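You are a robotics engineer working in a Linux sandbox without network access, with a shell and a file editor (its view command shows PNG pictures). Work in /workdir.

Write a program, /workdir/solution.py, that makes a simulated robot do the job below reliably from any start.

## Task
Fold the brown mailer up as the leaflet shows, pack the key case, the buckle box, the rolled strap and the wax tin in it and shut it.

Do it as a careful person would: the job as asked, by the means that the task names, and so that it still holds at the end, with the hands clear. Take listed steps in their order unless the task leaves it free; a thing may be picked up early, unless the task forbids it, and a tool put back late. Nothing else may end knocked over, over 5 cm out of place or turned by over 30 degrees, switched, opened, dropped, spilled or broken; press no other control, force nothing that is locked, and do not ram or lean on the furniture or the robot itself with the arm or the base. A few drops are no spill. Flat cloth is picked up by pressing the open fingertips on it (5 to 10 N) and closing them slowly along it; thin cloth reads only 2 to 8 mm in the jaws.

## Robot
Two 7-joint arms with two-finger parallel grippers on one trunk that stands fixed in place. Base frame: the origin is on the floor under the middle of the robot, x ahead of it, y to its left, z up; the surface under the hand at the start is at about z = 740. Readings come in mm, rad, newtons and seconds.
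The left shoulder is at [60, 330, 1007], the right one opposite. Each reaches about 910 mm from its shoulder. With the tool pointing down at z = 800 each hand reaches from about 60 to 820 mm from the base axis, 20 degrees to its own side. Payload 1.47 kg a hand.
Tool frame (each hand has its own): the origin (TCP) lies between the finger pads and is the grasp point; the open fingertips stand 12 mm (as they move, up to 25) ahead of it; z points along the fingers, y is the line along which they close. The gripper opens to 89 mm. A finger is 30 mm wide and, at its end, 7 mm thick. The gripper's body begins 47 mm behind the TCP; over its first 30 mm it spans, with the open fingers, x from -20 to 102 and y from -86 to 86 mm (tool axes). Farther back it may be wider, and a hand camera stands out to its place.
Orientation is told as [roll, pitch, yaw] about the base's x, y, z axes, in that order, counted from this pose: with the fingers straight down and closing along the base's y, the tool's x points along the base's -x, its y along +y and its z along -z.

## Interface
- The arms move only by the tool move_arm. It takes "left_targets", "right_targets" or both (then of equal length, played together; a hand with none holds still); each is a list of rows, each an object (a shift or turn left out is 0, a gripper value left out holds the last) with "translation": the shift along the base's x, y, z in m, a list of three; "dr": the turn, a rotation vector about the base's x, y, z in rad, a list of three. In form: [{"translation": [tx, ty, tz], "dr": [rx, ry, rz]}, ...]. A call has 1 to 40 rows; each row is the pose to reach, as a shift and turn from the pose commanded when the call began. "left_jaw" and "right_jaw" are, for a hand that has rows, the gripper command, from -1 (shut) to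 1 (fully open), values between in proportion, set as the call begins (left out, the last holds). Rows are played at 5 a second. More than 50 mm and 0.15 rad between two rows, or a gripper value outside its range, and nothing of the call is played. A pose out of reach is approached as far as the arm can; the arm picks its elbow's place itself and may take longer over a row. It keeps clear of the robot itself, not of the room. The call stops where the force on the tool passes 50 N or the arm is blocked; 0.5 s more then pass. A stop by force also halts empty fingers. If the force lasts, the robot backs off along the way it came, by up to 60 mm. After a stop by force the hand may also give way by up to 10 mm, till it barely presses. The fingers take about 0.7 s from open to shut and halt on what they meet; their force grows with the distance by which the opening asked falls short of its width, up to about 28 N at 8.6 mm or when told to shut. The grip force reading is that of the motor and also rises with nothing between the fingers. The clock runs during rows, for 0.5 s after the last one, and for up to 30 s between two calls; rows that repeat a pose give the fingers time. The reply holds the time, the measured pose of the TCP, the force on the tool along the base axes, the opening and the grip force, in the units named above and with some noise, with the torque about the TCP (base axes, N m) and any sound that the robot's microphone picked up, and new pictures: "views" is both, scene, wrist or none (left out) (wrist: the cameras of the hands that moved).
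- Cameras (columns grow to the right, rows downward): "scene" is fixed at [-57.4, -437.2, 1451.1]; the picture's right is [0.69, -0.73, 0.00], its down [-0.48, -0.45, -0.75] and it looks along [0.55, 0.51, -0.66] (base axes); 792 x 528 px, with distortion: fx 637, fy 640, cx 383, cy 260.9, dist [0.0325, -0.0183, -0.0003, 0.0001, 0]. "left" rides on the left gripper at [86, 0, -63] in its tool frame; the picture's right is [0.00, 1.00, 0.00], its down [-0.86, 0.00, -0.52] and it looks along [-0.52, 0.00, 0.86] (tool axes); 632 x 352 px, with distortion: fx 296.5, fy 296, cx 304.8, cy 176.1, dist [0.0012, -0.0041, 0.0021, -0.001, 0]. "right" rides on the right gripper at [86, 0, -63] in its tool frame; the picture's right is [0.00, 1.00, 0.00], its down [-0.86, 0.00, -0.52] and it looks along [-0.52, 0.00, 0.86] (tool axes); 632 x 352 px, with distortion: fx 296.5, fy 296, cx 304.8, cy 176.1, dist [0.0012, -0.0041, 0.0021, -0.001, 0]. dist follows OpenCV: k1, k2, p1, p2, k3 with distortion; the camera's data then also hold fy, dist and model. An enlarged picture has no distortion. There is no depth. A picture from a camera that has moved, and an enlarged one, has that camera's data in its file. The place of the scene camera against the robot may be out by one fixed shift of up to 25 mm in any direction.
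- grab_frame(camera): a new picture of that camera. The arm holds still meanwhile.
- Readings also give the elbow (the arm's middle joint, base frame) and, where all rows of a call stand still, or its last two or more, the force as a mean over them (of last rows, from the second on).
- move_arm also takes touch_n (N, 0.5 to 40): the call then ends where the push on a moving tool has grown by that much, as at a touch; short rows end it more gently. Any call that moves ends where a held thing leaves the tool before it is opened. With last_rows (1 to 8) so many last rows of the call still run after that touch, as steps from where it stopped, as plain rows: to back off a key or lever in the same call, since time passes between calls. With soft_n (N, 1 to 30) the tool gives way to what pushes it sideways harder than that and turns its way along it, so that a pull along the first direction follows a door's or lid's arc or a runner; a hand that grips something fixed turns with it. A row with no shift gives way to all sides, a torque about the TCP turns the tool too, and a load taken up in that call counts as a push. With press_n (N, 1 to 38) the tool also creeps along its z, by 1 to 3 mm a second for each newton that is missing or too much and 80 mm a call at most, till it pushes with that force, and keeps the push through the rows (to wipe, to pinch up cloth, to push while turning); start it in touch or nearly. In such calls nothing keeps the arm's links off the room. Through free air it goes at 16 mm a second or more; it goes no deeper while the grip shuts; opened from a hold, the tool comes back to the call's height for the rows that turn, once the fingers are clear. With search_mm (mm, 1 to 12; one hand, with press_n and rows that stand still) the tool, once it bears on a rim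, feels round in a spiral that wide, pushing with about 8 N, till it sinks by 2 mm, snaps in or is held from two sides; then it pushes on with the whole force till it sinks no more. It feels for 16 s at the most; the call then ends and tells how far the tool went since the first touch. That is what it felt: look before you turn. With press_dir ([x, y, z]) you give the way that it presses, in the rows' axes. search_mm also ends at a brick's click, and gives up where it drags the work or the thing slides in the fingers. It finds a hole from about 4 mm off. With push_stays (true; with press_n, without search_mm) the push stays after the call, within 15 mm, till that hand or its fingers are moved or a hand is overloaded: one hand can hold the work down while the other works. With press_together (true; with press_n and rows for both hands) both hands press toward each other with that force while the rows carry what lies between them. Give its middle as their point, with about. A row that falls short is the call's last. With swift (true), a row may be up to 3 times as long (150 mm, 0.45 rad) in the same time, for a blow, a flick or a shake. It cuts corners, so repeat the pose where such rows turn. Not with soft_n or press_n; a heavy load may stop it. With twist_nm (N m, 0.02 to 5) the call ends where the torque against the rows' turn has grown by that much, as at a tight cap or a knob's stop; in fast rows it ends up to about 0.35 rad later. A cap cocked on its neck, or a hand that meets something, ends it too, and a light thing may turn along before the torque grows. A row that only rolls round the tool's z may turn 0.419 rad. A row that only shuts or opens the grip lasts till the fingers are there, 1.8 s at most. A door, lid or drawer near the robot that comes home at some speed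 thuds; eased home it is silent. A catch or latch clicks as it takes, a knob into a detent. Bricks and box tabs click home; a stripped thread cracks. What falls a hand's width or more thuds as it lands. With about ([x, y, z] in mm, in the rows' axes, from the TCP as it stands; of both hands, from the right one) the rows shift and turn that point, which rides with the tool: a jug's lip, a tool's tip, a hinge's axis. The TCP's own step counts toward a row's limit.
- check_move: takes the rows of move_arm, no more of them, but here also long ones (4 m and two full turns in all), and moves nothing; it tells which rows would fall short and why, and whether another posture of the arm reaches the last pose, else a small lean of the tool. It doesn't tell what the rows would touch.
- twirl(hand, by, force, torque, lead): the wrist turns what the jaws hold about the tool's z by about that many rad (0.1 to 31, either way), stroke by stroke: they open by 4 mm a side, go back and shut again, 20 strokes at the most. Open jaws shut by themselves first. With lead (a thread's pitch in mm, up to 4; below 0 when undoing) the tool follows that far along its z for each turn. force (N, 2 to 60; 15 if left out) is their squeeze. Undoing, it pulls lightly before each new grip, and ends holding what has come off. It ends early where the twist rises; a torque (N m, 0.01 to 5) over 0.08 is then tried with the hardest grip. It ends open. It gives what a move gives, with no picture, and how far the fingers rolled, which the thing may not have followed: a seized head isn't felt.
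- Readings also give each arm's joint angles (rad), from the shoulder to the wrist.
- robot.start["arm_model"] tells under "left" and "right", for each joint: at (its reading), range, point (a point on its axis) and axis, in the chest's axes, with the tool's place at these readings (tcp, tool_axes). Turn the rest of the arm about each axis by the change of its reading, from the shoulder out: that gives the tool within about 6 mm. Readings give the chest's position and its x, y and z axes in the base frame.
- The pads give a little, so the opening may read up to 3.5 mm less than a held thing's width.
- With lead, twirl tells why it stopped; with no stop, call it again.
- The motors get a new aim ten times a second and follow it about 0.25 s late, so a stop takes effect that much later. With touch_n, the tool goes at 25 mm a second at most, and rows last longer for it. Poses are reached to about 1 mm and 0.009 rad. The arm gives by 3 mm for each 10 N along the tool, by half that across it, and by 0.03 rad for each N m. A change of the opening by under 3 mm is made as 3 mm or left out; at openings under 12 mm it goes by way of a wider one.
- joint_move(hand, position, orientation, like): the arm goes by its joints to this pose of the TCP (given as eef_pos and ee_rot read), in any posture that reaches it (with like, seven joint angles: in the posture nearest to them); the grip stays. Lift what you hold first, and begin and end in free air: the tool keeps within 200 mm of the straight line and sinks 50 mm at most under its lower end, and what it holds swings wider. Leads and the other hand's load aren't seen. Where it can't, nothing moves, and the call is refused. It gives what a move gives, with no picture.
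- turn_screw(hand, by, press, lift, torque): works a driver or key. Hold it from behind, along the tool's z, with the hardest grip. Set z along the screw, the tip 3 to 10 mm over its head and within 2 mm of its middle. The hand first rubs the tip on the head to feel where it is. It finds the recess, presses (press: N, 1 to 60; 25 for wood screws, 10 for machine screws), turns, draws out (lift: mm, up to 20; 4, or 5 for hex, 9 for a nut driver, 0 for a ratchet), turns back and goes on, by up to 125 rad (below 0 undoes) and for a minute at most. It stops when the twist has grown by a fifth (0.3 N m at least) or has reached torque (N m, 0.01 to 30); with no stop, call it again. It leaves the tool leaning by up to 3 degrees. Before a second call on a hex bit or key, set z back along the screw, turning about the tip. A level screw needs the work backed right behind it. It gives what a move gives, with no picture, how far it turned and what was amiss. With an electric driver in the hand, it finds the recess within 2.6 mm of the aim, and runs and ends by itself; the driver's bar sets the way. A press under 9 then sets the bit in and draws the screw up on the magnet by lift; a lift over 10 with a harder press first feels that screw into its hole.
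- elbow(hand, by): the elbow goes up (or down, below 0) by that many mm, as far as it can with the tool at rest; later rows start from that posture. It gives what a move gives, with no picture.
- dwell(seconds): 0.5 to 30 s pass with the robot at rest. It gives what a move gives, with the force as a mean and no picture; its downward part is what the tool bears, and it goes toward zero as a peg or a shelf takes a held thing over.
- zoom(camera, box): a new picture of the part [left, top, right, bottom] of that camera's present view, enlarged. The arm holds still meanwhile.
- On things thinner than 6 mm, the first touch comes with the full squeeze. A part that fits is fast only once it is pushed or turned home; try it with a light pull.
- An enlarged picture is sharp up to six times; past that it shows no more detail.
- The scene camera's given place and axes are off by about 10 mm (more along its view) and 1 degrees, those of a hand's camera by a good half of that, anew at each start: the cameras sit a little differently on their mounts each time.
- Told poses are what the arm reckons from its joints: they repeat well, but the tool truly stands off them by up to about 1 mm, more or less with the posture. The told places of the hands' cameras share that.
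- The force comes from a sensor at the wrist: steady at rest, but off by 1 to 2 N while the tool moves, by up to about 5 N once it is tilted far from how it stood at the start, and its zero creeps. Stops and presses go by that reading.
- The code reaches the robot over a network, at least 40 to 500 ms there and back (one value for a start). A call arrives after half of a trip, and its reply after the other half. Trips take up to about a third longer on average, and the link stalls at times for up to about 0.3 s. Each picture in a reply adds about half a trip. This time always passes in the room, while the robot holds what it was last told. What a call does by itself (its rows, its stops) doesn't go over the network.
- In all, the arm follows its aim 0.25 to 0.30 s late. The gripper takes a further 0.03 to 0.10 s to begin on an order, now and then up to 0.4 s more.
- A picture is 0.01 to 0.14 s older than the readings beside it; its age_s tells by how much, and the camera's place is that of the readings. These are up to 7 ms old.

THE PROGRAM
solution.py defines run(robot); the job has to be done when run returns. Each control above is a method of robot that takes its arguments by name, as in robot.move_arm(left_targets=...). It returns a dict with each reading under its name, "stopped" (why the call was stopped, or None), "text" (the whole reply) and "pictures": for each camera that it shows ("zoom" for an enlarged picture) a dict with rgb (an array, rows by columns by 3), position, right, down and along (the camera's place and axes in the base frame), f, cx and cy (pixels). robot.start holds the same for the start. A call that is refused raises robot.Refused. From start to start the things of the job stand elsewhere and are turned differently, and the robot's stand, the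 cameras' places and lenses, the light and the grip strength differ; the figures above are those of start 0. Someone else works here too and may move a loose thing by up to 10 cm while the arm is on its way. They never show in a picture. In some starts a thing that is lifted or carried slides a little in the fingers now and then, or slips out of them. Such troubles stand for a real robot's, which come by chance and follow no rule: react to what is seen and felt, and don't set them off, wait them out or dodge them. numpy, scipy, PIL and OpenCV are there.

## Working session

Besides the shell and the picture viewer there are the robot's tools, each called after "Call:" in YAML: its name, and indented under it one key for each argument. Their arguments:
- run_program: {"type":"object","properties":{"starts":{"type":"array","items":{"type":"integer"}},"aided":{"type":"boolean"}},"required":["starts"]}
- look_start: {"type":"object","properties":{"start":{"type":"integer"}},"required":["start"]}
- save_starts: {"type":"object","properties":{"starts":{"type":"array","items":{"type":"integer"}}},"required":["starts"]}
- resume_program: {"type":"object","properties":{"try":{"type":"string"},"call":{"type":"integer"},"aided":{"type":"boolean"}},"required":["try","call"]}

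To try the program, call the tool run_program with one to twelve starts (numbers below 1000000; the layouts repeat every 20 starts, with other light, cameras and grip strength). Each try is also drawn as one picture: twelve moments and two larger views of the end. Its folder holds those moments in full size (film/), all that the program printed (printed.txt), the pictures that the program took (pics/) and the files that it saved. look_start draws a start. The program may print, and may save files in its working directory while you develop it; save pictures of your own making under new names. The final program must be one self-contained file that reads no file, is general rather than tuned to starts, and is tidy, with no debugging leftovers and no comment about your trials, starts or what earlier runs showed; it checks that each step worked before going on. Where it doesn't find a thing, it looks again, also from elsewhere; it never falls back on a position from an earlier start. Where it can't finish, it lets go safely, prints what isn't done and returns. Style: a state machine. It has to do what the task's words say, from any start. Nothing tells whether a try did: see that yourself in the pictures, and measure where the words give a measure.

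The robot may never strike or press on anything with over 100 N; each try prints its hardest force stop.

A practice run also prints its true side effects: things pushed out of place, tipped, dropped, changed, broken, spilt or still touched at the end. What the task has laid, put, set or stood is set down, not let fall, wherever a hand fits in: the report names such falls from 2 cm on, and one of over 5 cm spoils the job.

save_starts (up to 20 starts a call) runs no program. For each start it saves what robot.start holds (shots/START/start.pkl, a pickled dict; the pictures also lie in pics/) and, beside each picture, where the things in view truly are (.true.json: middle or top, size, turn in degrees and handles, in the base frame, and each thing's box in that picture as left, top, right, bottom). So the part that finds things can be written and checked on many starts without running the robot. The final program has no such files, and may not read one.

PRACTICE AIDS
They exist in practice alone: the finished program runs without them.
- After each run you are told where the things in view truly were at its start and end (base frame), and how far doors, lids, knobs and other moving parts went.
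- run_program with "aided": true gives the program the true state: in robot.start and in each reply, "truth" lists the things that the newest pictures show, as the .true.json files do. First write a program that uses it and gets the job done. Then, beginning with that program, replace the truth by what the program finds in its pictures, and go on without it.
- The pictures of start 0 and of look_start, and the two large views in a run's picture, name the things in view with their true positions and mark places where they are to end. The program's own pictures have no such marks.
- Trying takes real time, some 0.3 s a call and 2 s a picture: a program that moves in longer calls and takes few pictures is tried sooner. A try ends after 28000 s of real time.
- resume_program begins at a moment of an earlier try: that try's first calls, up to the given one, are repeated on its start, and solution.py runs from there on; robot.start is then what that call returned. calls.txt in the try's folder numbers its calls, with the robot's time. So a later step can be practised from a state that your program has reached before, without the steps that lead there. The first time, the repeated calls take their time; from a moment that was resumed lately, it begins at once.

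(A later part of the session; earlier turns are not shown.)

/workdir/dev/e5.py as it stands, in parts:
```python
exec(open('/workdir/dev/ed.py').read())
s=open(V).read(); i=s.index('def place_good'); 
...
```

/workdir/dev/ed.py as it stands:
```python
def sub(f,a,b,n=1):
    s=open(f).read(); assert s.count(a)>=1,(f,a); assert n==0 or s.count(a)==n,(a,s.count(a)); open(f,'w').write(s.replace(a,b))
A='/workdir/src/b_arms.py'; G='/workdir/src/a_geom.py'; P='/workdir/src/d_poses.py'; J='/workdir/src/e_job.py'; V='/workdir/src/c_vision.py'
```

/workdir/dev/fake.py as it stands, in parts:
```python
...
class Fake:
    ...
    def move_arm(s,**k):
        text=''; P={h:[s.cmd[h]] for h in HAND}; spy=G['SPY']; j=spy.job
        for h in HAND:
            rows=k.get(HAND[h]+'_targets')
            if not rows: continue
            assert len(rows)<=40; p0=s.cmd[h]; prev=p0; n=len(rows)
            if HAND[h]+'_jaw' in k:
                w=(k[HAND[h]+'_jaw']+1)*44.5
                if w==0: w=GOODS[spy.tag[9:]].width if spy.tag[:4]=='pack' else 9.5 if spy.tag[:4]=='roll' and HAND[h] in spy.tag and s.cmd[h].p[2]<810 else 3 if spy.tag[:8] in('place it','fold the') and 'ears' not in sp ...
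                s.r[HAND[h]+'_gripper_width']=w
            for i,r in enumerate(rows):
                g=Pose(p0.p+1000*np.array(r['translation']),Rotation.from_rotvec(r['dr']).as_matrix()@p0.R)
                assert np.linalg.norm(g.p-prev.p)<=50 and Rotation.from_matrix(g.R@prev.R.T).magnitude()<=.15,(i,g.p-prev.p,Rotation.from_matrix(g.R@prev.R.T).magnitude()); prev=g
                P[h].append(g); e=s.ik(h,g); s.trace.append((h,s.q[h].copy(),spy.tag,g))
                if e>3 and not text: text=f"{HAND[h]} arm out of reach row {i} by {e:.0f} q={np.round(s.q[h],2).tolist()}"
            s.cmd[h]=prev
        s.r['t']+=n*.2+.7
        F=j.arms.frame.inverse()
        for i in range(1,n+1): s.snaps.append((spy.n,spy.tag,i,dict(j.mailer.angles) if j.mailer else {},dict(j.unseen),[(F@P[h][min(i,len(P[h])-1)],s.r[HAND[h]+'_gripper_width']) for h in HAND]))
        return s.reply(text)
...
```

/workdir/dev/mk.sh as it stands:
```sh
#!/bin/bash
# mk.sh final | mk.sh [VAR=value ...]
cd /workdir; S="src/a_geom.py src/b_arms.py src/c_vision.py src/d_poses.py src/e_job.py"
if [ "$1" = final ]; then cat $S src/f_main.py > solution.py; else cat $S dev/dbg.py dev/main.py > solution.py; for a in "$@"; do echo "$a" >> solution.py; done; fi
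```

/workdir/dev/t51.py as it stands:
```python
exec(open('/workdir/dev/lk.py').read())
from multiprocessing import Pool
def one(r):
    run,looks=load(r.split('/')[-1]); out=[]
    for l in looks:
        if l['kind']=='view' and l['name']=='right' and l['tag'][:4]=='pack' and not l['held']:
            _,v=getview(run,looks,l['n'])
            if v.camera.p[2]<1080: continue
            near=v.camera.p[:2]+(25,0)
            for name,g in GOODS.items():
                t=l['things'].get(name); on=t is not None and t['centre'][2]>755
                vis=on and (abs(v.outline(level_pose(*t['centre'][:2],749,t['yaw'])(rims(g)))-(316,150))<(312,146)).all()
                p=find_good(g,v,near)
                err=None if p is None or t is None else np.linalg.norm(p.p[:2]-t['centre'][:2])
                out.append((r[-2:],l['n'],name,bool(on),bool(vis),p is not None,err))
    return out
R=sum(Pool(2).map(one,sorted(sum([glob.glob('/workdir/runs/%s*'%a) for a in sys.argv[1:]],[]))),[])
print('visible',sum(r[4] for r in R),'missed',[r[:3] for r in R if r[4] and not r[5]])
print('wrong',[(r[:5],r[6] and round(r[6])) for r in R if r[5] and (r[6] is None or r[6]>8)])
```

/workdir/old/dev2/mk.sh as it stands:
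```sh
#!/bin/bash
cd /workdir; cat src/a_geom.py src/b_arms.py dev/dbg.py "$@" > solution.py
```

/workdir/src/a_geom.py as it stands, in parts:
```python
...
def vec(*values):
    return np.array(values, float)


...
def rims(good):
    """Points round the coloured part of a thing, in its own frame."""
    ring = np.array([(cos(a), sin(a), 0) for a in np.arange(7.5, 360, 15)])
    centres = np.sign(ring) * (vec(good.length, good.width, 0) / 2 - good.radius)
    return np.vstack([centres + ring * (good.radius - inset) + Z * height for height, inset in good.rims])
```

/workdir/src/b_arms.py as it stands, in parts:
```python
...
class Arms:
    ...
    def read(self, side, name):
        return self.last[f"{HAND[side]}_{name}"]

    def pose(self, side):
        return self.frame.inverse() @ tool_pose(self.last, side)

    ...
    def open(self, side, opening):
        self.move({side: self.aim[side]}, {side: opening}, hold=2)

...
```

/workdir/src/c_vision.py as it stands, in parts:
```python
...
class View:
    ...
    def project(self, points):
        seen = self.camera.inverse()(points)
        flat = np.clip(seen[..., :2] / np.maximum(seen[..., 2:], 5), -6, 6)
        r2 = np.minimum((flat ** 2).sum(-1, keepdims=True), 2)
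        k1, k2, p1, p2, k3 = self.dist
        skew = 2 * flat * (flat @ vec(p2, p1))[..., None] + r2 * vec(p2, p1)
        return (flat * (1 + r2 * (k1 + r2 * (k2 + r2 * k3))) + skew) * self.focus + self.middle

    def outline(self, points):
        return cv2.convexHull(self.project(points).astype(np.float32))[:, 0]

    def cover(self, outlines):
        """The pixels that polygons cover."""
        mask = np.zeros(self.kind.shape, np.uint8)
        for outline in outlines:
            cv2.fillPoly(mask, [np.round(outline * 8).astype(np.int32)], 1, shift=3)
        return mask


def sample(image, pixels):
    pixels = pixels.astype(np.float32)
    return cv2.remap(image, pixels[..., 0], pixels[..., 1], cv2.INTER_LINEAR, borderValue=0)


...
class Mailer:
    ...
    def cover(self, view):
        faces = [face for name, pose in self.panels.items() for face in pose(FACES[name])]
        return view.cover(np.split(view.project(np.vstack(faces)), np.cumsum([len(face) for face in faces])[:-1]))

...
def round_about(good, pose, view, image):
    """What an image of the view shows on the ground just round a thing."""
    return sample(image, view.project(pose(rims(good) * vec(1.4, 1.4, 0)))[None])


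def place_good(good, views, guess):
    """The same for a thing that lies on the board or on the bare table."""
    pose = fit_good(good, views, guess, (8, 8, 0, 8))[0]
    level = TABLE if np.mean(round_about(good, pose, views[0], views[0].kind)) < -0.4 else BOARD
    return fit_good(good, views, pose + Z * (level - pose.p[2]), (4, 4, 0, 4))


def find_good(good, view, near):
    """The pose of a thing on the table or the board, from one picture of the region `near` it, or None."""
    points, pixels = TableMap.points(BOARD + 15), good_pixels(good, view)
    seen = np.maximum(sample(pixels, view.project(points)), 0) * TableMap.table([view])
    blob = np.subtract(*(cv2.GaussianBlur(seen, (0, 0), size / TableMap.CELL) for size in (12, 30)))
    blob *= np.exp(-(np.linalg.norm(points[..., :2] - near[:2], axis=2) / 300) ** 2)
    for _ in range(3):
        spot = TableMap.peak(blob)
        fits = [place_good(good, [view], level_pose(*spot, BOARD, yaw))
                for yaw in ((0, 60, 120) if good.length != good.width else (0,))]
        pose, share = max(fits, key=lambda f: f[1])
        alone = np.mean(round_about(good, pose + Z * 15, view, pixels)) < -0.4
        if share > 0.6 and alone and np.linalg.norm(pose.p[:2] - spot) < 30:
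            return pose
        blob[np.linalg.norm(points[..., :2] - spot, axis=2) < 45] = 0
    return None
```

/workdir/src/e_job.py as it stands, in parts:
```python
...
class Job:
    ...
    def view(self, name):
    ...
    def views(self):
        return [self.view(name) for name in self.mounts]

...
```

View /workdir/pics/v.png

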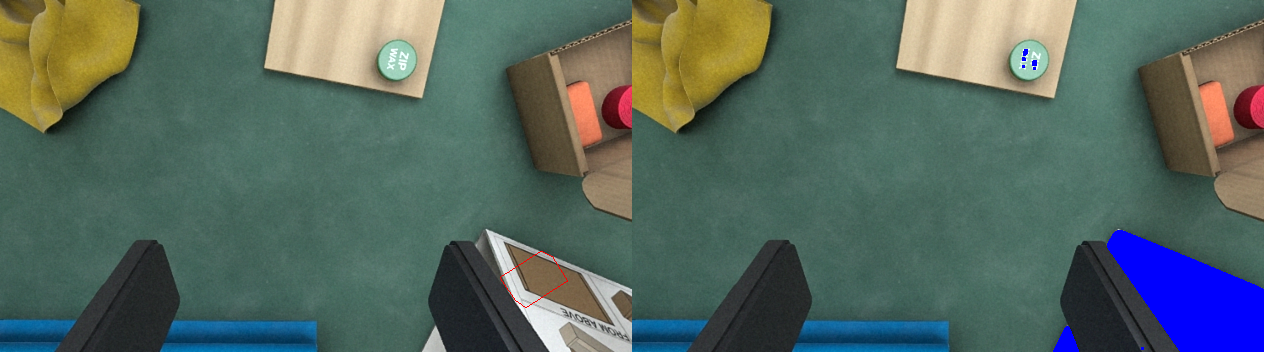

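```bash
cd /workdir; cat > /tmp/e.py <<'EOF'
exec(open('/workdir/dev/ed.py').read())
sub(V,'''    """What an image of the view shows on the ground just round a thing."""
    return sample(image, view.project(pose(rims(good) * vec(1.4, 1.4, 0)))[None])''','''    """The mean of an image of the view just round a thing."""
    inner, outer = (view.cover([view.outline(pose(rims(good) * vec(size, size, 1)))]) for size in (1.2, 1.7))
    return image[outer > inner].sum() / (np.sum(outer > inner) + 1)''')
sub(V,"np.mean(round_about(good, pose, views[0], views[0].kind)) < -0.4","round_about(good, pose, views[0], views[0].kind) < -0.4")
sub(V,'''        alone = np.mean(round_about(good, pose + Z * 15, view, pixels)) < -0.4
        if share > 0.6 and alone and np.linalg''','''        if share > 0.6 and round_about(good, pose, view, pixels) < -0.6 and np.linalg''')
EOF
python3 /tmp/e.py; OMP_NUM_THREADS=1 python3 dev/t51.py 058 062; dev/mk.sh GIVEUP=3; for l in 9 18; do OMP_NUM_THREADS=1 python3 dev/fake.py $l 2>&1 | tail -8 | cut -c1-250 & done; wait
```

```text
visible 110 missed []
wrong []
[188] lift the left side: the right hand holds 0.0 mm
[212] lift the left side: the right hand holds 0.0 mm
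[236] lift the left side: the right hand holds 0.0 mm
end recover call 236 t 461 shorts []
left min [-0.6, -1.0, -0.3, 1.4, -0.1, 0.3, -1.8] max [0.1, 0.8, 0.2, 2.9, 1.7, 1.4, 2.1]
right min [0.3, -0.1, -0.5, 0.8, -0.6, -0.0, -1.4] max [1.5, 1.2, 0.2, 2.5, 1.0, 1.3, 2.6]
[188] lift the left side: the right hand holds 0.0 mm
[212] lift the left side: the right hand holds 0.0 mm
[236] lift the left side: the right hand holds 0.0 mm
end recover call 236 t 460 shorts []
left min [-0.7, -1.1, -0.3, 1.3, -0.2, 0.3, -1.8] max [0.1, 0.9, 0.2, 2.9, 1.6, 1.7, 2.1]
right min [0.3, 0.0, -0.4, 0.8, -0.5, -0.0, -1.4] max [1.5, 1.2, 0.2, 2.4, 1.0, 1.3, 2.6]
```

```bash
cd /workdir; sed -i "s/3 if spy.tag\[:8\] in('place it','fold the')/3 if spy.tag[:8] in('place it','fold the','lift the')/" dev/fake.py; for l in 9 18; do OMP_NUM_THREADS=1 python3 dev/fake.py $l 2>&1 | tail -4 | cut -c1-250 & done; wait
```

```text
end check the box call 506 t 1010 shorts []
left min [-0.9, -1.0, -0.6, 1.4, -0.8, -0.1, -1.8] max [0.8, 0.8, 1.3, 3.1, 1.7, 1.5, 2.3]
right min [-0.1, -0.7, -1.2, 0.8, -0.9, -0.4, -2.9] max [1.9, 1.2, 0.4, 3.0, 1.4, 1.8, 2.6]
end check the box call 506 t 1010 shorts []
left min [-0.9, -1.1, -0.5, 1.3, -0.7, -0.0, -1.8] max [0.7, 0.9, 1.3, 3.1, 1.6, 1.7, 2.3]
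right min [-0.1, -0.4, -1.2, 0.8, -0.9, -0.4, -2.9] max [1.9, 1.2, 0.5, 2.8, 1.4, 1.8, 2.6]
```

Call:
run_program:
  starts: [81,82,83,85,86,87,89,90,98,99]
  aided: true

```text
start 81: the program ran to its end; ended at 1118 s after 537 calls; force stops 0; side effects: none; picture: runs/069_start81/film.png
truly, at the start (base frame, mm): brown mailer middle [551.0, 246.0, 741.0], turned -128.0 degrees; key case middle [620.0, -257.0, 758.0], turned 160.0 degrees; brown mailer inside top [554.0, 243.0, 743.0], turned -128.0 degrees; buckle box middle [653.0, -171.0, 759.0], turned 160.0 degrees; rolled strap middle [562.0, -138.0, 759.0], turned 160.0 degrees; wax tin middle [525.0, -223.0, 758.0], turned 160.0 degrees; spares board middle [597.0, -193.0, 744.0], turned 160.0 degrees; brown mailer right outer wall middle [467.0, 139.0, 741.0], turned to 0.0 degrees (shut 90.0, open 0.0); brown mailer right wall top middle [446.0, 112.0, 741.0], turned to 0.0 degrees (shut 90.0, open 0.0); brown mailer right inner wall middle [425.0, 85.0, 741.0], turned to 0.0 degrees (shut 90.0, open 0.0); brown mailer right front ear middle [397.0, 203.0, 741.0], turned to -0.0 degrees (shut 90.0, open 0.0); brown mailer right back ear middle [546.0, 86.0, 741.0], turned to 0.0 degrees (shut 90.0, open 0.0); brown mailer front wall middle [476.0, 304.0, 741.0], turned to 0.0 degrees (shut 90.0, open 0.0); brown mailer back wall middle [626.0, 187.0, 741.0], turned to -0.0 degrees (shut 90.0, open 0.0); lining middle [529.0, -506.0, 755.0], its own corners [[491.0, -536.0, 741.0], [441.0, -469.0, 741.0], [492.0, -467.0, 768.0], [611.0, -581.0, 741.0]], 31% lying open; brown mailer right lid wing middle [630.0, 37.0, 741.0], turned to 0.0 degrees (shut 90.0, open 0.0)
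truly, at the end (base frame, mm): brown mailer right wall top middle [530.0, 53.0, 804.0], turned to 90.5 degrees (shut 90.0, open 0.0); brown mailer left wall top middle [452.0, 238.0, 805.0], turned to 88.6 degrees (shut 90.0, open 0.0); brown mailer right lid wing middle [526.0, 60.0, 779.0], turned to 89.0 degrees (shut 90.0, open 0.0); brown mailer right outer wall middle [531.0, 50.0, 773.0], turned to 89.6 degrees (shut 90.0, open 0.0); brown mailer left lid wing middle [455.0, 231.0, 779.0], turned to 89.0 degrees (shut 90.0, open 0.0); brown mailer left outer wall middle [450.0, 241.0, 773.0], turned to 89.6 degrees (shut 90.0, open 0.0); brown mailer right inner wall middle [528.0, 57.0, 773.0], turned to 88.9 degrees (shut 90.0, open 0.0); brown mailer left inner wall middle [453.0, 234.0, 774.0], turned to 90.8 degrees (shut 90.0, open 0.0); brown mailer lid middle [491.0, 146.0, 802.0], turned to 90.8 degrees (shut 90.0, open 0.0); brown mailer front wall middle [431.0, 120.0, 773.0], turned to 89.2 degrees (shut 90.0, open 0.0); brown mailer tuck flap middle [434.0, 122.0, 772.0], turned to 88.8 degrees (shut 90.0, open 0.0); brown mailer back wall middle [549.0, 170.0, 773.0], turned to 91.2 degrees (shut 90.0, open 0.0); spares board middle [597.0, -193.0, 744.0], turned 160.0 degrees
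truly, parts that move: brown mailer right outer wall turns from 90 (shut) to 0 (open) degrees: 0 at the start, 0 to 90.4 on the way, 89.6 at the end; brown mailer right wall top turns from 90 (shut) to 0 (open) degrees: 0 at the start, -0.7 to 98.8 on the way, 90.5 at the end; brown mailer right inner wall turns from 90 (shut) to 0 (open) degrees: 0 at the start, 0 to 107.8 on the way, 88.9 at the end; brown mailer right front ear turns from 90 (shut) to 0 (open) degrees: -0 at the start, -37.9 to 138.9 on the way, 89.6 at the end; brown mailer right back ear turns from 90 (shut) to 0 (open) degrees: 0 at the start, -0.4 to 138.2 on the way, 89.6 at the end; brown mailer front wall turns from 90 (shut) to 0 (open) degrees: 0 at the start, 0 to 150.8 on the way, 89.2 at the end; brown mailer back wall turns from 90 (shut) to 0 (open) degrees: -0 at the start, -0 to 98.4 on the way, 91.2 at the end; brown mailer right lid wing turns from 90 (shut) to 0 (open) degrees: 0 at the start, 0 to 99.4 on the way, 89 at the end
end check the box call 537 t 1117 shorts []

start 82: the program ran to its end; ended at 1103 s after 585 calls; force stops 0; side effects: none; picture: runs/069_start82/film.png
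truly, at the start (base frame, mm): brown mailer middle [426.0, 134.0, 741.0], turned -71.0 degrees; key case middle [360.0, -353.0, 758.0], turned 126.0 degrees; brown mailer inside top [430.0, 136.0, 743.0], turned -71.0 degrees; buckle box middle [435.0, -300.0, 759.0], turned 126.0 degrees; rolled strap middle [378.0, -222.0, 759.0], turned 126.0 degrees; wax tin middle [300.0, -272.0, 758.0], turned 126.0 degrees; spares board middle [376.0, -288.0, 744.0], turned 126.0 degrees; brown mailer right front ear middle [380.0, -18.0, 741.0], turned to -0.0 degrees (shut 90.0, open 0.0); brown mailer front wall middle [336.0, 103.0, 741.0], turned to 0.0 degrees (shut 90.0, open 0.0); brown mailer right outer wall middle [471.0, 7.0, 741.0], turned to 0.0 degrees (shut 90.0, open 0.0); brown mailer right wall top middle [483.0, -26.0, 741.0], turned to 0.0 degrees (shut 90.0, open 0.0); brown mailer right inner wall middle [494.0, -58.0, 741.0], turned to 0.0 degrees (shut 90.0, open 0.0); brown mailer right back ear middle [558.0, 44.0, 741.0], turned to 0.0 degrees (shut 90.0, open 0.0); brown mailer back wall middle [516.0, 166.0, 741.0], turned to -0.0 degrees (shut 90.0, open 0.0); lining middle [429.0, -606.0, 755.0], its own corners [[391.0, -636.0, 741.0], [341.0, -569.0, 741.0], [392.0, -567.0, 768.0], [511.0, -681.0, 741.0]], 31% lying open; brown mailer left front ear middle [295.0, 224.0, 741.0], turned to -0.0 degrees (shut 90.0, open 0.0)
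truly, at the end (base frame, mm): brown mailer right wall top middle [530.0, 52.0, 805.0], turned to 86.7 degrees (shut 90.0, open 0.0); brown mailer left wall top middle [452.0, 237.0, 805.0], turned to 89.7 degrees (shut 90.0, open 0.0); brown mailer right lid wing middle [527.0, 60.0, 779.0], turned to 89.0 degrees (shut 90.0, open 0.0); brown mailer left lid wing middle [455.0, 230.0, 779.0], turned to 89.0 degrees (shut 90.0, open 0.0); brown mailer right outer wall middle [531.0, 49.0, 773.0], turned to 89.6 degrees (shut 90.0, open 0.0); brown mailer right inner wall middle [528.0, 56.0, 774.0], turned to 92.7 degrees (shut 90.0, open 0.0); brown mailer left outer wall middle [451.0, 240.0, 773.0], turned to 89.6 degrees (shut 90.0, open 0.0); brown mailer left inner wall middle [454.0, 234.0, 774.0], turned to 89.7 degrees (shut 90.0, open 0.0); brown mailer lid middle [491.0, 145.0, 802.0], turned to 90.9 degrees (shut 90.0, open 0.0); brown mailer front wall middle [432.0, 120.0, 773.0], turned to 89.1 degrees (shut 90.0, open 0.0); brown mailer tuck flap middle [434.0, 121.0, 772.0], turned to 88.7 degrees (shut 90.0, open 0.0); brown mailer back wall middle [549.0, 169.0, 773.0], turned to 91.2 degrees (shut 90.0, open 0.0); mailer leaflet middle [864.0, 25.0, 873.0], turned -101.0 degrees; spares board middle [376.0, -288.0, 744.0], turned 126.0 degrees
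truly, parts that move: brown mailer right front ear turns from 90 (shut) to 0 (open) degrees: -0 at the start, -30.5 to 140.6 on the way, 89.6 at the end; brown mailer front wall turns from 90 (shut) to 0 (open) degrees: 0 at the start, 0 to 149 on the way, 89.1 at the end; brown mailer right outer wall turns from 90 (shut) to 0 (open) degrees: 0 at the start, 0 to 90.4 on the way, 89.6 at the end; brown mailer right wall top turns from 90 (shut) to 0 (open) degrees: 0 at the start, -0.7 to 99.3 on the way, 86.7 at the end; brown mailer right inner wall turns from 90 (shut) to 0 (open) degrees: 0 at the start, -0.1 to 108.5 on the way, 92.7 at the end; brown mailer right back ear turns from 90 (shut) to 0 (open) degrees: 0 at the start, -1.8 to 137 on the way, 89.6 at the end; brown mailer back wall turns from 90 (shut) to 0 (open) degrees: -0 at the start, -0 to 102.3 on the way, 91.2 at the end; brown mailer left front ear turns from 90 (shut) to 0 (open) degrees: -0 at the start, -30.5 to 139.3 on the way, 89.6 at the end
[290] roll the left side in: the left wall is 15.9 mm thick
[381] place it for packing: the lid crease did not fold
end check the box call 585 t 1102 shorts []

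start 83: the program ran to its end; ended at 1035 s after 538 calls; force stops 0; side effects: none; picture: runs/069_start83/film.png
truly, at the start (base frame, mm): brown mailer middle [439.0, 241.0, 741.0], turned -76.0 degrees; key case middle [495.0, -271.0, 758.0], turned 140.0 degrees; brown mailer inside top [442.0, 242.0, 743.0], turned -76.0 degrees; buckle box middle [556.0, -203.0, 759.0], turned 140.0 degrees; rolled strap middle [482.0, -140.0, 759.0], turned 140.0 degrees; wax tin middle [418.0, -206.0, 758.0], turned 140.0 degrees; brown mailer lid middle [622.0, 288.0, 741.0], turned to 0.0 degrees (shut 90.0, open 0.0); brown mailer right lid wing middle [652.0, 176.0, 741.0], turned to 0.0 degrees (shut 90.0, open 0.0); brown mailer back wall middle [531.0, 265.0, 741.0], turned to -0.0 degrees (shut 90.0, open 0.0); brown mailer right back ear middle [562.0, 140.0, 741.0], turned to 0.0 degrees (shut 90.0, open 0.0); spares board middle [496.0, -204.0, 744.0], turned 140.0 degrees; brown mailer tuck flap middle [710.0, 310.0, 741.0], turned to -0.0 degrees (shut 90.0, open 0.0); brown mailer right outer wall middle [472.0, 110.0, 741.0], turned to 0.0 degrees (shut 90.0, open 0.0); brown mailer left lid wing middle [595.0, 400.0, 741.0], turned to 0.0 degrees (shut 90.0, open 0.0); brown mailer right wall top middle [481.0, 77.0, 741.0], turned to 0.0 degrees (shut 90.0, open 0.0); brown mailer left back ear middle [498.0, 389.0, 741.0], turned to 0.0 degrees (shut 90.0, open 0.0)
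truly, at the end (base frame, mm): brown mailer right wall top middle [530.0, 56.0, 804.0], turned to 91.7 degrees (shut 90.0, open 0.0); brown mailer left wall top middle [450.0, 240.0, 805.0], turned to 88.0 degrees (shut 90.0, open 0.0); brown mailer right lid wing middle [527.0, 63.0, 779.0], turned to 89.0 degrees (shut 90.0, open 0.0); brown mailer left lid wing middle [453.0, 232.0, 779.0], turned to 89.0 degrees (shut 90.0, open 0.0); brown mailer right outer wall middle [531.0, 53.0, 773.0], turned to 89.6 degrees (shut 90.0, open 0.0); brown mailer left outer wall middle [449.0, 243.0, 773.0], turned to 89.6 degrees (shut 90.0, open 0.0); brown mailer left inner wall middle [452.0, 236.0, 774.0], turned to 91.4 degrees (shut 90.0, open 0.0); brown mailer right inner wall middle [528.0, 59.0, 773.0], turned to 87.6 degrees (shut 90.0, open 0.0); brown mailer lid middle [490.0, 148.0, 802.0], turned to 90.9 degrees (shut 90.0, open 0.0); brown mailer front wall middle [431.0, 122.0, 773.0], turned to 89.2 degrees (shut 90.0, open 0.0); brown mailer tuck flap middle [434.0, 123.0, 772.0], turned to 88.7 degrees (shut 90.0, open 0.0); brown mailer back wall middle [548.0, 173.0, 773.0], turned to 91.2 degrees (shut 90.0, open 0.0); spares board middle [496.0, -204.0, 744.0], turned 140.0 degrees
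truly, parts that move: brown mailer lid turns from 90 (shut) to 0 (open) degrees: 0 at the start, -17.3 to 90.9 on the way, 90.9 at the end; brown mailer right lid wing turns from 90 (shut) to 0 (open) degrees: 0 at the start, 0 to 99.7 on the way, 89 at the end; brown mailer back wall turns from 90 (shut) to 0 (open) degrees: -0 at the start, -0 to 99 on the way, 91.2 at the end; brown mailer right back ear turns from 90 (shut) to 0 (open) degrees: 0 at the start, -0.4 to 137.2 on the way, 89.6 at the end; brown mailer tuck flap turns from 90 (shut) to 0 (open) degrees: -0 at the start, -1.3 to 112.5 on the way, 88.7 at the end; brown mailer right outer wall turns from 90 (shut) to 0 (open) degrees: 0 at the start, 0 to 90.4 on the way, 89.6 at the end; brown mailer left lid wing turns from 90 (shut) to 0 (open) degrees: 0 at the start, -0.3 to 100.5 on the way, 89 at the end; brown mailer right wall top turns from 90 (shut) to 0 (open) degrees: 0 at the start, -0.7 to 99.5 on the way, 91.7 at the end
end check the box call 538 t 1034 shorts []

start 85: the program ran to its end; ended at 1137 s after 539 calls; force stops 0; side effects: none; picture: runs/069_start85/film.png
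truly, at the start (base frame, mm): brown mailer middle [415.0, 307.0, 741.0], turned -131.0 degrees; key case middle [359.0, -131.0, 758.0], turned -16.0 degrees; brown mailer inside top [418.0, 304.0, 743.0], turned -131.0 degrees; buckle box middle [331.0, -219.0, 759.0], turned -16.0 degrees; rolled strap middle [424.0, -246.0, 759.0], turned -16.0 degrees; wax tin middle [456.0, -160.0, 758.0], turned -16.0 degrees; spares board middle [386.0, -193.0, 744.0], turned -16.0 degrees; brown mailer right back ear middle [402.0, 148.0, 741.0], turned to 0.0 degrees (shut 90.0, open 0.0); brown mailer back wall middle [487.0, 244.0, 741.0], turned to -0.0 degrees (shut 90.0, open 0.0); brown mailer right outer wall middle [327.0, 204.0, 741.0], turned to 0.0 degrees (shut 90.0, open 0.0); brown mailer right wall top middle [304.0, 178.0, 741.0], turned to 0.0 degrees (shut 90.0, open 0.0); brown mailer right lid wing middle [484.0, 95.0, 741.0], turned to 0.0 degrees (shut 90.0, open 0.0); brown mailer right inner wall middle [282.0, 152.0, 741.0], turned to 0.0 degrees (shut 90.0, open 0.0); brown mailer lid middle [558.0, 183.0, 741.0], turned to 0.0 degrees (shut 90.0, open 0.0); brown mailer right front ear middle [259.0, 271.0, 741.0], turned to -0.0 degrees (shut 90.0, open 0.0); brown mailer front wall middle [342.0, 369.0, 741.0], turned to 0.0 degrees (shut 90.0, open 0.0)
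truly, at the end (base frame, mm): brown mailer left wall top middle [455.0, 238.0, 805.0], turned to 89.4 degrees (shut 90.0, open 0.0); brown mailer right wall top middle [532.0, 53.0, 805.0], turned to 86.7 degrees (shut 90.0, open 0.0); brown mailer left lid wing middle [458.0, 230.0, 779.0], turned to 89.0 degrees (shut 90.0, open 0.0); brown mailer right lid wing middle [529.0, 60.0, 779.0], turned to 89.0 degrees (shut 90.0, open 0.0); brown mailer left outer wall middle [454.0, 241.0, 773.0], turned to 89.6 degrees (shut 90.0, open 0.0); brown mailer right outer wall middle [534.0, 50.0, 773.0], turned to 89.6 degrees (shut 90.0, open 0.0); brown mailer left inner wall middle [456.0, 234.0, 774.0], turned to 89.9 degrees (shut 90.0, open 0.0); brown mailer right inner wall middle [531.0, 56.0, 774.0], turned to 92.7 degrees (shut 90.0, open 0.0); brown mailer lid middle [494.0, 145.0, 803.0], turned to 90.5 degrees (shut 90.0, open 0.0); brown mailer tuck flap middle [437.0, 122.0, 773.0], turned to 89.2 degrees (shut 90.0, open 0.0); brown mailer front wall middle [434.0, 120.0, 773.0], turned to 89.1 degrees (shut 90.0, open 0.0); brown mailer back wall middle [552.0, 170.0, 773.0], turned to 91.2 degrees (shut 90.0, open 0.0); spares board middle [386.0, -193.0, 744.0], turned -16.0 degrees; mailer leaflet middle [858.0, 198.0, 873.0], turned -80.0 degrees
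truly, parts that move: brown mailer right back ear turns from 90 (shut) to 0 (open) degrees: 0 at the start, 0 to 137.4 on the way, 89.6 at the end; brown mailer back wall turns from 90 (shut) to 0 (open) degrees: -0 at the start, -0 to 96.5 on the way, 91.2 at the end; brown mailer right outer wall turns from 90 (shut) to 0 (open) degrees: 0 at the start, -0.1 to 90.3 on the way, 89.6 at the end; brown mailer right wall top turns from 90 (shut) to 0 (open) degrees: 0 at the start, -0.6 to 99.5 on the way, 86.7 at the end; brown mailer right lid wing turns from 90 (shut) to 0 (open) degrees: 0 at the start, -0.8 to 99.6 on the way, 89 at the end; brown mailer right inner wall turns from 90 (shut) to 0 (open) degrees: 0 at the start, -0.1 to 110.3 on the way, 92.7 at the end; brown mailer lid turns from 90 (shut) to 0 (open) degrees: 0 at the start, -17.5 to 90.5 on the way, 90.5 at the end; brown mailer right front ear turns from 90 (shut) to 0 (open) degrees: -0 at the start, -28.9 to 139 on the way, 89.6 at the end
end check the box call 539 t 1137 shorts []

start 86: the program ran to its end; ended at 1224 s after 559 calls; force stops 0; side effects: none; picture: runs/069_start86/film.png
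truly, at the start (base frame, mm): brown mailer middle [449.0, 151.0, 741.0], turned -97.0 degrees; key case middle [635.0, -285.0, 758.0], turned -171.0 degrees; brown mailer inside top [453.0, 150.0, 743.0], turned -97.0 degrees; buckle box middle [623.0, -194.0, 759.0], turned -171.0 degrees; rolled strap middle [527.0, -209.0, 759.0], turned -171.0 degrees; wax tin middle [535.0, -301.0, 758.0], turned -171.0 degrees; brown mailer right outer wall middle [433.0, 17.0, 741.0], turned to 0.0 degrees (shut 90.0, open 0.0); brown mailer back wall middle [544.0, 140.0, 741.0], turned to -0.0 degrees (shut 90.0, open 0.0); brown mailer front wall middle [354.0, 162.0, 741.0], turned to 0.0 degrees (shut 90.0, open 0.0); brown mailer right back ear middle [527.0, 12.0, 741.0], turned to 0.0 degrees (shut 90.0, open 0.0); brown mailer right wall top middle [429.0, -18.0, 741.0], turned to 0.0 degrees (shut 90.0, open 0.0); brown mailer right front ear middle [340.0, 34.0, 741.0], turned to -0.0 degrees (shut 90.0, open 0.0); brown mailer right inner wall middle [425.0, -52.0, 741.0], turned to 0.0 degrees (shut 90.0, open 0.0); brown mailer left outer wall middle [465.0, 285.0, 741.0], turned to 0.0 degrees (shut 90.0, open 0.0); brown mailer lid middle [637.0, 129.0, 741.0], turned to 0.0 degrees (shut 90.0, open 0.0); brown mailer left back ear middle [557.0, 267.0, 741.0], turned to 0.0 degrees (shut 90.0, open 0.0)
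truly, at the end (base frame, mm): brown mailer right wall top middle [528.0, 53.0, 804.0], turned to 91.1 degrees (shut 90.0, open 0.0); brown mailer left wall top middle [450.0, 237.0, 805.0], turned to 88.9 degrees (shut 90.0, open 0.0); brown mailer right lid wing middle [525.0, 60.0, 779.0], turned to 89.0 degrees (shut 90.0, open 0.0); brown mailer left lid wing middle [453.0, 230.0, 779.0], turned to 89.0 degrees (shut 90.0, open 0.0); brown mailer right outer wall middle [530.0, 50.0, 773.0], turned to 89.6 degrees (shut 90.0, open 0.0); brown mailer left outer wall middle [449.0, 240.0, 773.0], turned to 89.6 degrees (shut 90.0, open 0.0); brown mailer right inner wall middle [527.0, 56.0, 773.0], turned to 88.2 degrees (shut 90.0, open 0.0); brown mailer left inner wall middle [451.0, 234.0, 774.0], turned to 90.5 degrees (shut 90.0, open 0.0); brown mailer lid middle [489.0, 145.0, 802.0], turned to 90.7 degrees (shut 90.0, open 0.0); brown mailer front wall middle [430.0, 120.0, 773.0], turned to 89.2 degrees (shut 90.0, open 0.0); brown mailer tuck flap middle [432.0, 121.0, 772.0], turned to 88.9 degrees (shut 90.0, open 0.0); brown mailer back wall middle [547.0, 170.0, 773.0], turned to 91.2 degrees (shut 90.0, open 0.0); spares board middle [584.0, -241.0, 744.0], turned -171.0 degrees
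truly, parts that move: brown mailer right outer wall turns from 90 (shut) to 0 (open) degrees: 0 at the start, 0 to 90.4 on the way, 89.6 at the end; brown mailer back wall turns from 90 (shut) to 0 (open) degrees: -0 at the start, -0 to 94 on the way, 91.2 at the end; brown mailer front wall turns from 90 (shut) to 0 (open) degrees: 0 at the start, 0 to 149.7 on the way, 89.2 at the end; brown mailer right back ear turns from 90 (shut) to 0 (open) degrees: 0 at the start, 0 to 137.3 on the way, 89.6 at the end; brown mailer right wall top turns from 90 (shut) to 0 (open) degrees: 0 at the start, -0.7 to 98.5 on the way, 91.1 at the end; brown mailer right front ear turns from 90 (shut) to 0 (open) degrees: -0 at the start, -33.7 to 137.9 on the way, 89.6 at the end; brown mailer right inner wall turns from 90 (shut) to 0 (open) degrees: 0 at the start, 0 to 108.8 on the way, 88.2 at the end; brown mailer left outer wall turns from 90 (shut) to 0 (open) degrees: 0 at the start, -0.2 to 91.9 on the way, 89.6 at the end
end check the box call 559 t 1223 shorts []

start 87: the program ran to its end; ended at 1057 s after 523 calls; force stops 0; side effects: none; picture: runs/069_start87/film.png
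truly, at the start (base frame, mm): brown mailer middle [381.0, 316.0, 741.0], turned -76.0 degrees; key case middle [564.0, -195.0, 758.0], turned -159.0 degrees; brown mailer inside top [385.0, 317.0, 743.0], turned -76.0 degrees; buckle box middle [533.0, -109.0, 759.0], turned -159.0 degrees; rolled strap middle [442.0, -143.0, 759.0], turned -159.0 degrees; wax tin middle [470.0, -231.0, 758.0], turned -159.0 degrees; brown mailer back wall middle [474.0, 338.0, 741.0], turned to -0.0 degrees (shut 90.0, open 0.0); brown mailer lid middle [565.0, 361.0, 741.0], turned to 0.0 degrees (shut 90.0, open 0.0); spares board middle [505.0, -162.0, 744.0], turned -159.0 degrees; brown mailer right back ear middle [503.0, 213.0, 741.0], turned to 0.0 degrees (shut 90.0, open 0.0); brown mailer right lid wing middle [593.0, 249.0, 741.0], turned to 0.0 degrees (shut 90.0, open 0.0); brown mailer left back ear middle [442.0, 463.0, 741.0], turned to 0.0 degrees (shut 90.0, open 0.0); brown mailer right outer wall middle [413.0, 185.0, 741.0], turned to 0.0 degrees (shut 90.0, open 0.0); brown mailer left lid wing middle [539.0, 473.0, 741.0], turned to 0.0 degrees (shut 90.0, open 0.0); brown mailer tuck flap middle [653.0, 382.0, 741.0], turned to -0.0 degrees (shut 90.0, open 0.0); brown mailer right wall top middle [421.0, 151.0, 741.0], turned to 0.0 degrees (shut 90.0, open 0.0)
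truly, at the end (base frame, mm): brown mailer middle [435.0, 123.0, 741.0], turned -57.0 degrees; key case middle [483.0, 85.0, 752.0], turned 35.0 degrees; brown mailer inside top [438.0, 125.0, 743.0], turned -57.0 degrees; buckle box middle [400.0, 147.0, 753.0], turned 37.0 degrees; rolled strap middle [463.0, 146.0, 753.0], turned -110.0 degrees; wax tin middle [423.0, 109.0, 752.0], turned -101.0 degrees; brown mailer right lid wing middle [516.0, 48.0, 860.0], turned to 48.1 degrees (shut 90.0, open 0.0); brown mailer tuck flap middle [448.0, 132.0, 950.0], turned to 0.3 degrees (shut 90.0, open 0.0); brown mailer left lid wing middle [398.0, 228.0, 860.0], turned to 46.8 degrees (shut 90.0, open 0.0); brown mailer right wall top middle [490.0, 39.0, 804.0], turned to 91.0 degrees (shut 90.0, open 0.0); brown mailer left wall top middle [359.0, 238.0, 798.0], turned to 47.0 degrees (shut 90.0, open 0.0); brown mailer left inner wall middle [377.0, 211.0, 804.0], turned to 70.2 degrees (shut 90.0, open 0.0); brown mailer lid middle [471.0, 147.0, 864.0], turned to 16.4 degrees (shut 90.0, open 0.0); brown mailer right outer wall middle [492.0, 37.0, 773.0], turned to 89.6 degrees (shut 90.0, open 0.0); brown mailer right inner wall middle [488.0, 43.0, 773.0], turned to 88.4 degrees (shut 90.0, open 0.0); brown mailer right front ear middle [460.0, 20.0, 772.0], turned to 89.6 degrees (shut 90.0, open 0.0)
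truly, parts that move: brown mailer back wall turns from 90 (shut) to 0 (open) degrees: -0 at the start, -0 to 100.3 on the way, 91.2 at the end; brown mailer lid turns from 90 (shut) to 0 (open) degrees: 0 at the start, -15.8 to 32.5 on the way, 16.4 at the end; brown mailer right back ear turns from 90 (shut) to 0 (open) degrees: 0 at the start, -0.8 to 139.4 on the way, 89.6 at the end; brown mailer right lid wing turns from 90 (shut) to 0 (open) degrees: 0 at the start, -0.5 to 100 on the way, 48.1 at the end; brown mailer left back ear turns from 90 (shut) to 0 (open) degrees: 0 at the start, -0.8 to 139.3 on the way, 88.3 at the end; brown mailer right outer wall turns from 90 (shut) to 0 (open) degrees: 0 at the start, 0 to 90.4 on the way, 89.6 at the end; brown mailer left lid wing turns from 90 (shut) to 0 (open) degrees: 0 at the start, 0 to 103.3 on the way, 46.8 at the end; brown mailer tuck flap turns from 90 (shut) to 0 (open) degrees: -0 at the start, -1.3 to 0.3 on the way, 0.3 at the end
[289] roll the left side in: the left wall is 16.0 mm thick
[506] fold the tuck: the mailer is not as expected
[523] place it for packing: the mailer is not as expected
end recover call 523 t 1056 shorts []

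start 89: the program ran to its end; ended at 542 s after 272 calls; force stops 0; side effects: none; picture: runs/069_start89/film.png
truly, at the start (base frame, mm): brown mailer middle [350.0, 283.0, 741.0], turned -58.0 degrees; key case middle [510.0, -146.0, 758.0], turned -135.0 degrees; brown mailer inside top [353.0, 285.0, 743.0], turned -58.0 degrees; buckle box middle [447.0, -79.0, 759.0], turned -135.0 degrees; rolled strap middle [378.0, -147.0, 759.0], turned -135.0 degrees; wax tin middle [439.0, -217.0, 758.0], turned -135.0 degrees; spares board middle [443.0, -139.0, 744.0], turned -135.0 degrees; brown mailer right lid wing middle [573.0, 288.0, 741.0], turned to 0.0 degrees (shut 90.0, open 0.0); brown mailer right back ear middle [498.0, 225.0, 741.0], turned to 0.0 degrees (shut 90.0, open 0.0); brown mailer lid middle [510.0, 385.0, 741.0], turned to -0.0 degrees (shut 90.0, open 0.0); brown mailer back wall middle [431.0, 334.0, 741.0], turned to -0.0 degrees (shut 90.0, open 0.0); mailer leaflet middle [843.0, 302.0, 873.0], turned -78.0 degrees; brown mailer tuck flap middle [586.0, 433.0, 741.0], turned to -0.0 degrees (shut 90.0, open 0.0); brown mailer right outer wall middle [422.0, 169.0, 741.0], turned to 0.0 degrees (shut 90.0, open 0.0); brown mailer right wall top middle [441.0, 140.0, 741.0], turned to 0.0 degrees (shut 90.0, open 0.0); brown mailer right inner wall middle [459.0, 111.0, 741.0], turned to 0.0 degrees (shut 90.0, open 0.0)
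truly, at the end (base frame, mm): brown mailer middle [487.0, 221.0, 741.0], turned -67.0 degrees; key case middle [510.0, -146.0, 758.0], turned -135.0 degrees; brown mailer inside top [491.0, 223.0, 743.0], turned -67.0 degrees; buckle box middle [447.0, -79.0, 759.0], turned -135.0 degrees; rolled strap middle [378.0, -147.0, 759.0], turned -135.0 degrees; wax tin middle [439.0, -217.0, 758.0], turned -135.0 degrees; brown mailer left lid wing middle [536.0, 368.0, 862.0], turned to 1.2 degrees (shut 90.0, open 0.0); brown mailer right lid wing middle [627.0, 155.0, 862.0], turned to 0.0 degrees (shut 90.0, open 0.0); brown mailer tuck flap middle [605.0, 271.0, 947.0], turned to -0.0 degrees (shut 90.0, open 0.0); brown mailer left front ear middle [407.0, 301.0, 777.0], turned to 80.0 degrees (shut 90.0, open 0.0); brown mailer right front ear middle [489.0, 109.0, 777.0], turned to 81.5 degrees (shut 90.0, open 0.0); brown mailer left back ear middle [490.0, 337.0, 780.0], turned to 79.3 degrees (shut 90.0, open 0.0); brown mailer lid middle [582.0, 261.0, 861.0], turned to 3.9 degrees (shut 90.0, open 0.0); brown mailer right back ear middle [606.0, 132.0, 770.0], turned to -0.3 degrees (shut 90.0, open 0.0); brown mailer left inner wall middle [407.0, 409.0, 742.0], turned to -0.0 degrees (shut 90.0, open 0.0); brown mailer right wall top middle [554.0, 65.0, 742.0], turned to -0.4 degrees (shut 90.0, open 0.0)
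truly, parts that move: brown mailer right lid wing turns from 90 (shut) to 0 (open) degrees: 0 at the start, 0 to 0 on the way, 0 at the end; brown mailer right back ear turns from 90 (shut) to 0 (open) degrees: 0 at the start, -0.7 to 0 on the way, -0.3 at the end; brown mailer lid turns from 90 (shut) to 0 (open) degrees: -0 at the start, -0 to 15.7 on the way, 3.9 at the end; brown mailer back wall turns from 90 (shut) to 0 (open) degrees: -0 at the start, -0 to 99.9 on the way, 70 at the end; brown mailer tuck flap turns from 90 (shut) to 0 (open) degrees: -0 at the start, -0 to -0 on the way, -0 at the end; brown mailer right outer wall turns from 90 (shut) to 0 (open) degrees: 0 at the start, 0 to 0.1 on the way, 0 at the end; brown mailer right wall top turns from 90 (shut) to 0 (open) degrees: 0 at the start, -0.7 to 0 on the way, -0.4 at the end; brown mailer right inner wall turns from 90 (shut) to 0 (open) degrees: 0 at the start, 0 to 0.8 on the way, 0.5 at the end
[194] lift the left side: the right back ear crease did not fold
[233] lift the left side: the right back ear crease did not fold
[272] lift the left side: the right back ear crease did not fold
end recover call 272 t 541 shorts [(182, 'fold the right ears in'), (183, 'fold the right ears in'), (184, 'fold the right ears in'), (221, 'fold the right ears in'), (222, 'fold the right ears in'), (223, 'fold the right ears in'), (260, 'fold the right ears in'), (261, 'fold the right ears in'), (262, 'fold the right ears in')]

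start 90: the program ran to its end; ended at 1085 s after 542 calls; force stops 0; side effects: none; picture: runs/069_start90/film.png
truly, at the start (base frame, mm): brown mailer middle [382.0, 216.0, 741.0], turned -94.0 degrees; key case middle [482.0, -222.0, 758.0], turned 96.0 degrees; brown mailer inside top [386.0, 216.0, 743.0], turned -94.0 degrees; buckle box middle [574.0, -214.0, 759.0], turned 96.0 degrees; rolled strap middle [563.0, -118.0, 759.0], turned 96.0 degrees; wax tin middle [471.0, -122.0, 758.0], turned 96.0 degrees; spares board middle [529.0, -174.0, 744.0], turned 96.0 degrees; brown mailer back wall middle [477.0, 210.0, 741.0], turned to -0.0 degrees (shut 90.0, open 0.0); brown mailer right back ear middle [467.0, 81.0, 741.0], turned to 0.0 degrees (shut 90.0, open 0.0); brown mailer right outer wall middle [373.0, 81.0, 741.0], turned to 0.0 degrees (shut 90.0, open 0.0); brown mailer right wall top middle [371.0, 46.0, 741.0], turned to 0.0 degrees (shut 90.0, open 0.0); brown mailer lid middle [571.0, 204.0, 741.0], turned to 0.0 degrees (shut 90.0, open 0.0); brown mailer right lid wing middle [565.0, 88.0, 741.0], turned to 0.0 degrees (shut 90.0, open 0.0); brown mailer right inner wall middle [369.0, 12.0, 741.0], turned to 0.0 degrees (shut 90.0, open 0.0); brown mailer front wall middle [287.0, 222.0, 741.0], turned to 0.0 degrees (shut 90.0, open 0.0); brown mailer right front ear middle [279.0, 94.0, 741.0], turned to -0.0 degrees (shut 90.0, open 0.0)
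truly, at the end (base frame, mm): brown mailer right wall top middle [527.0, 52.0, 805.0], turned to 89.0 degrees (shut 90.0, open 0.0); brown mailer left wall top middle [450.0, 237.0, 805.0], turned to 89.5 degrees (shut 90.0, open 0.0); brown mailer right lid wing middle [524.0, 60.0, 779.0], turned to 89.0 degrees (shut 90.0, open 0.0); brown mailer left lid wing middle [453.0, 230.0, 779.0], turned to 89.0 degrees (shut 90.0, open 0.0); brown mailer right outer wall middle [528.0, 49.0, 773.0], turned to 89.6 degrees (shut 90.0, open 0.0); brown mailer left outer wall middle [449.0, 241.0, 773.0], turned to 89.6 degrees (shut 90.0, open 0.0); brown mailer right inner wall middle [525.0, 56.0, 774.0], turned to 90.4 degrees (shut 90.0, open 0.0); brown mailer left inner wall middle [451.0, 234.0, 774.0], turned to 89.8 degrees (shut 90.0, open 0.0); brown mailer lid middle [489.0, 145.0, 802.0], turned to 90.9 degrees (shut 90.0, open 0.0); brown mailer front wall middle [429.0, 120.0, 773.0], turned to 89.1 degrees (shut 90.0, open 0.0); brown mailer tuck flap middle [432.0, 121.0, 772.0], turned to 88.7 degrees (shut 90.0, open 0.0); spares board middle [529.0, -174.0, 744.0], turned 96.0 degrees; brown mailer back wall middle [547.0, 169.0, 773.0], turned to 91.2 degrees (shut 90.0, open 0.0); mailer leaflet middle [849.0, 174.0, 873.0], turned -77.0 degrees
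truly, parts that move: brown mailer back wall turns from 90 (shut) to 0 (open) degrees: -0 at the start, -0 to 99.5 on the way, 91.2 at the end; brown mailer right back ear turns from 90 (shut) to 0 (open) degrees: 0 at the start, -0.3 to 138.1 on the way, 89.6 at the end; brown mailer right outer wall turns from 90 (shut) to 0 (open) degrees: 0 at the start, 0 to 90.4 on the way, 89.6 at the end; brown mailer right wall top turns from 90 (shut) to 0 (open) degrees: 0 at the start, -0.7 to 99.3 on the way, 89 at the end; brown mailer lid turns from 90 (shut) to 0 (open) degrees: 0 at the start, -17.2 to 90.9 on the way, 90.9 at the end; brown mailer right lid wing turns from 90 (shut) to 0 (open) degrees: 0 at the start, -0.3 to 100 on the way, 89 at the end; brown mailer right inner wall turns from 90 (shut) to 0 (open) degrees: 0 at the start, -0.1 to 109 on the way, 90.4 at the end; brown mailer front wall turns from 90 (shut) to 0 (open) degrees: 0 at the start, 0 to 150.2 on the way, 89.1 at the end
end check the box call 542 t 1085 shorts []

start 98: the program ran to its end; ended at 1057 s after 540 calls; force stops 0; side effects: none; picture: runs/069_start98/film.png
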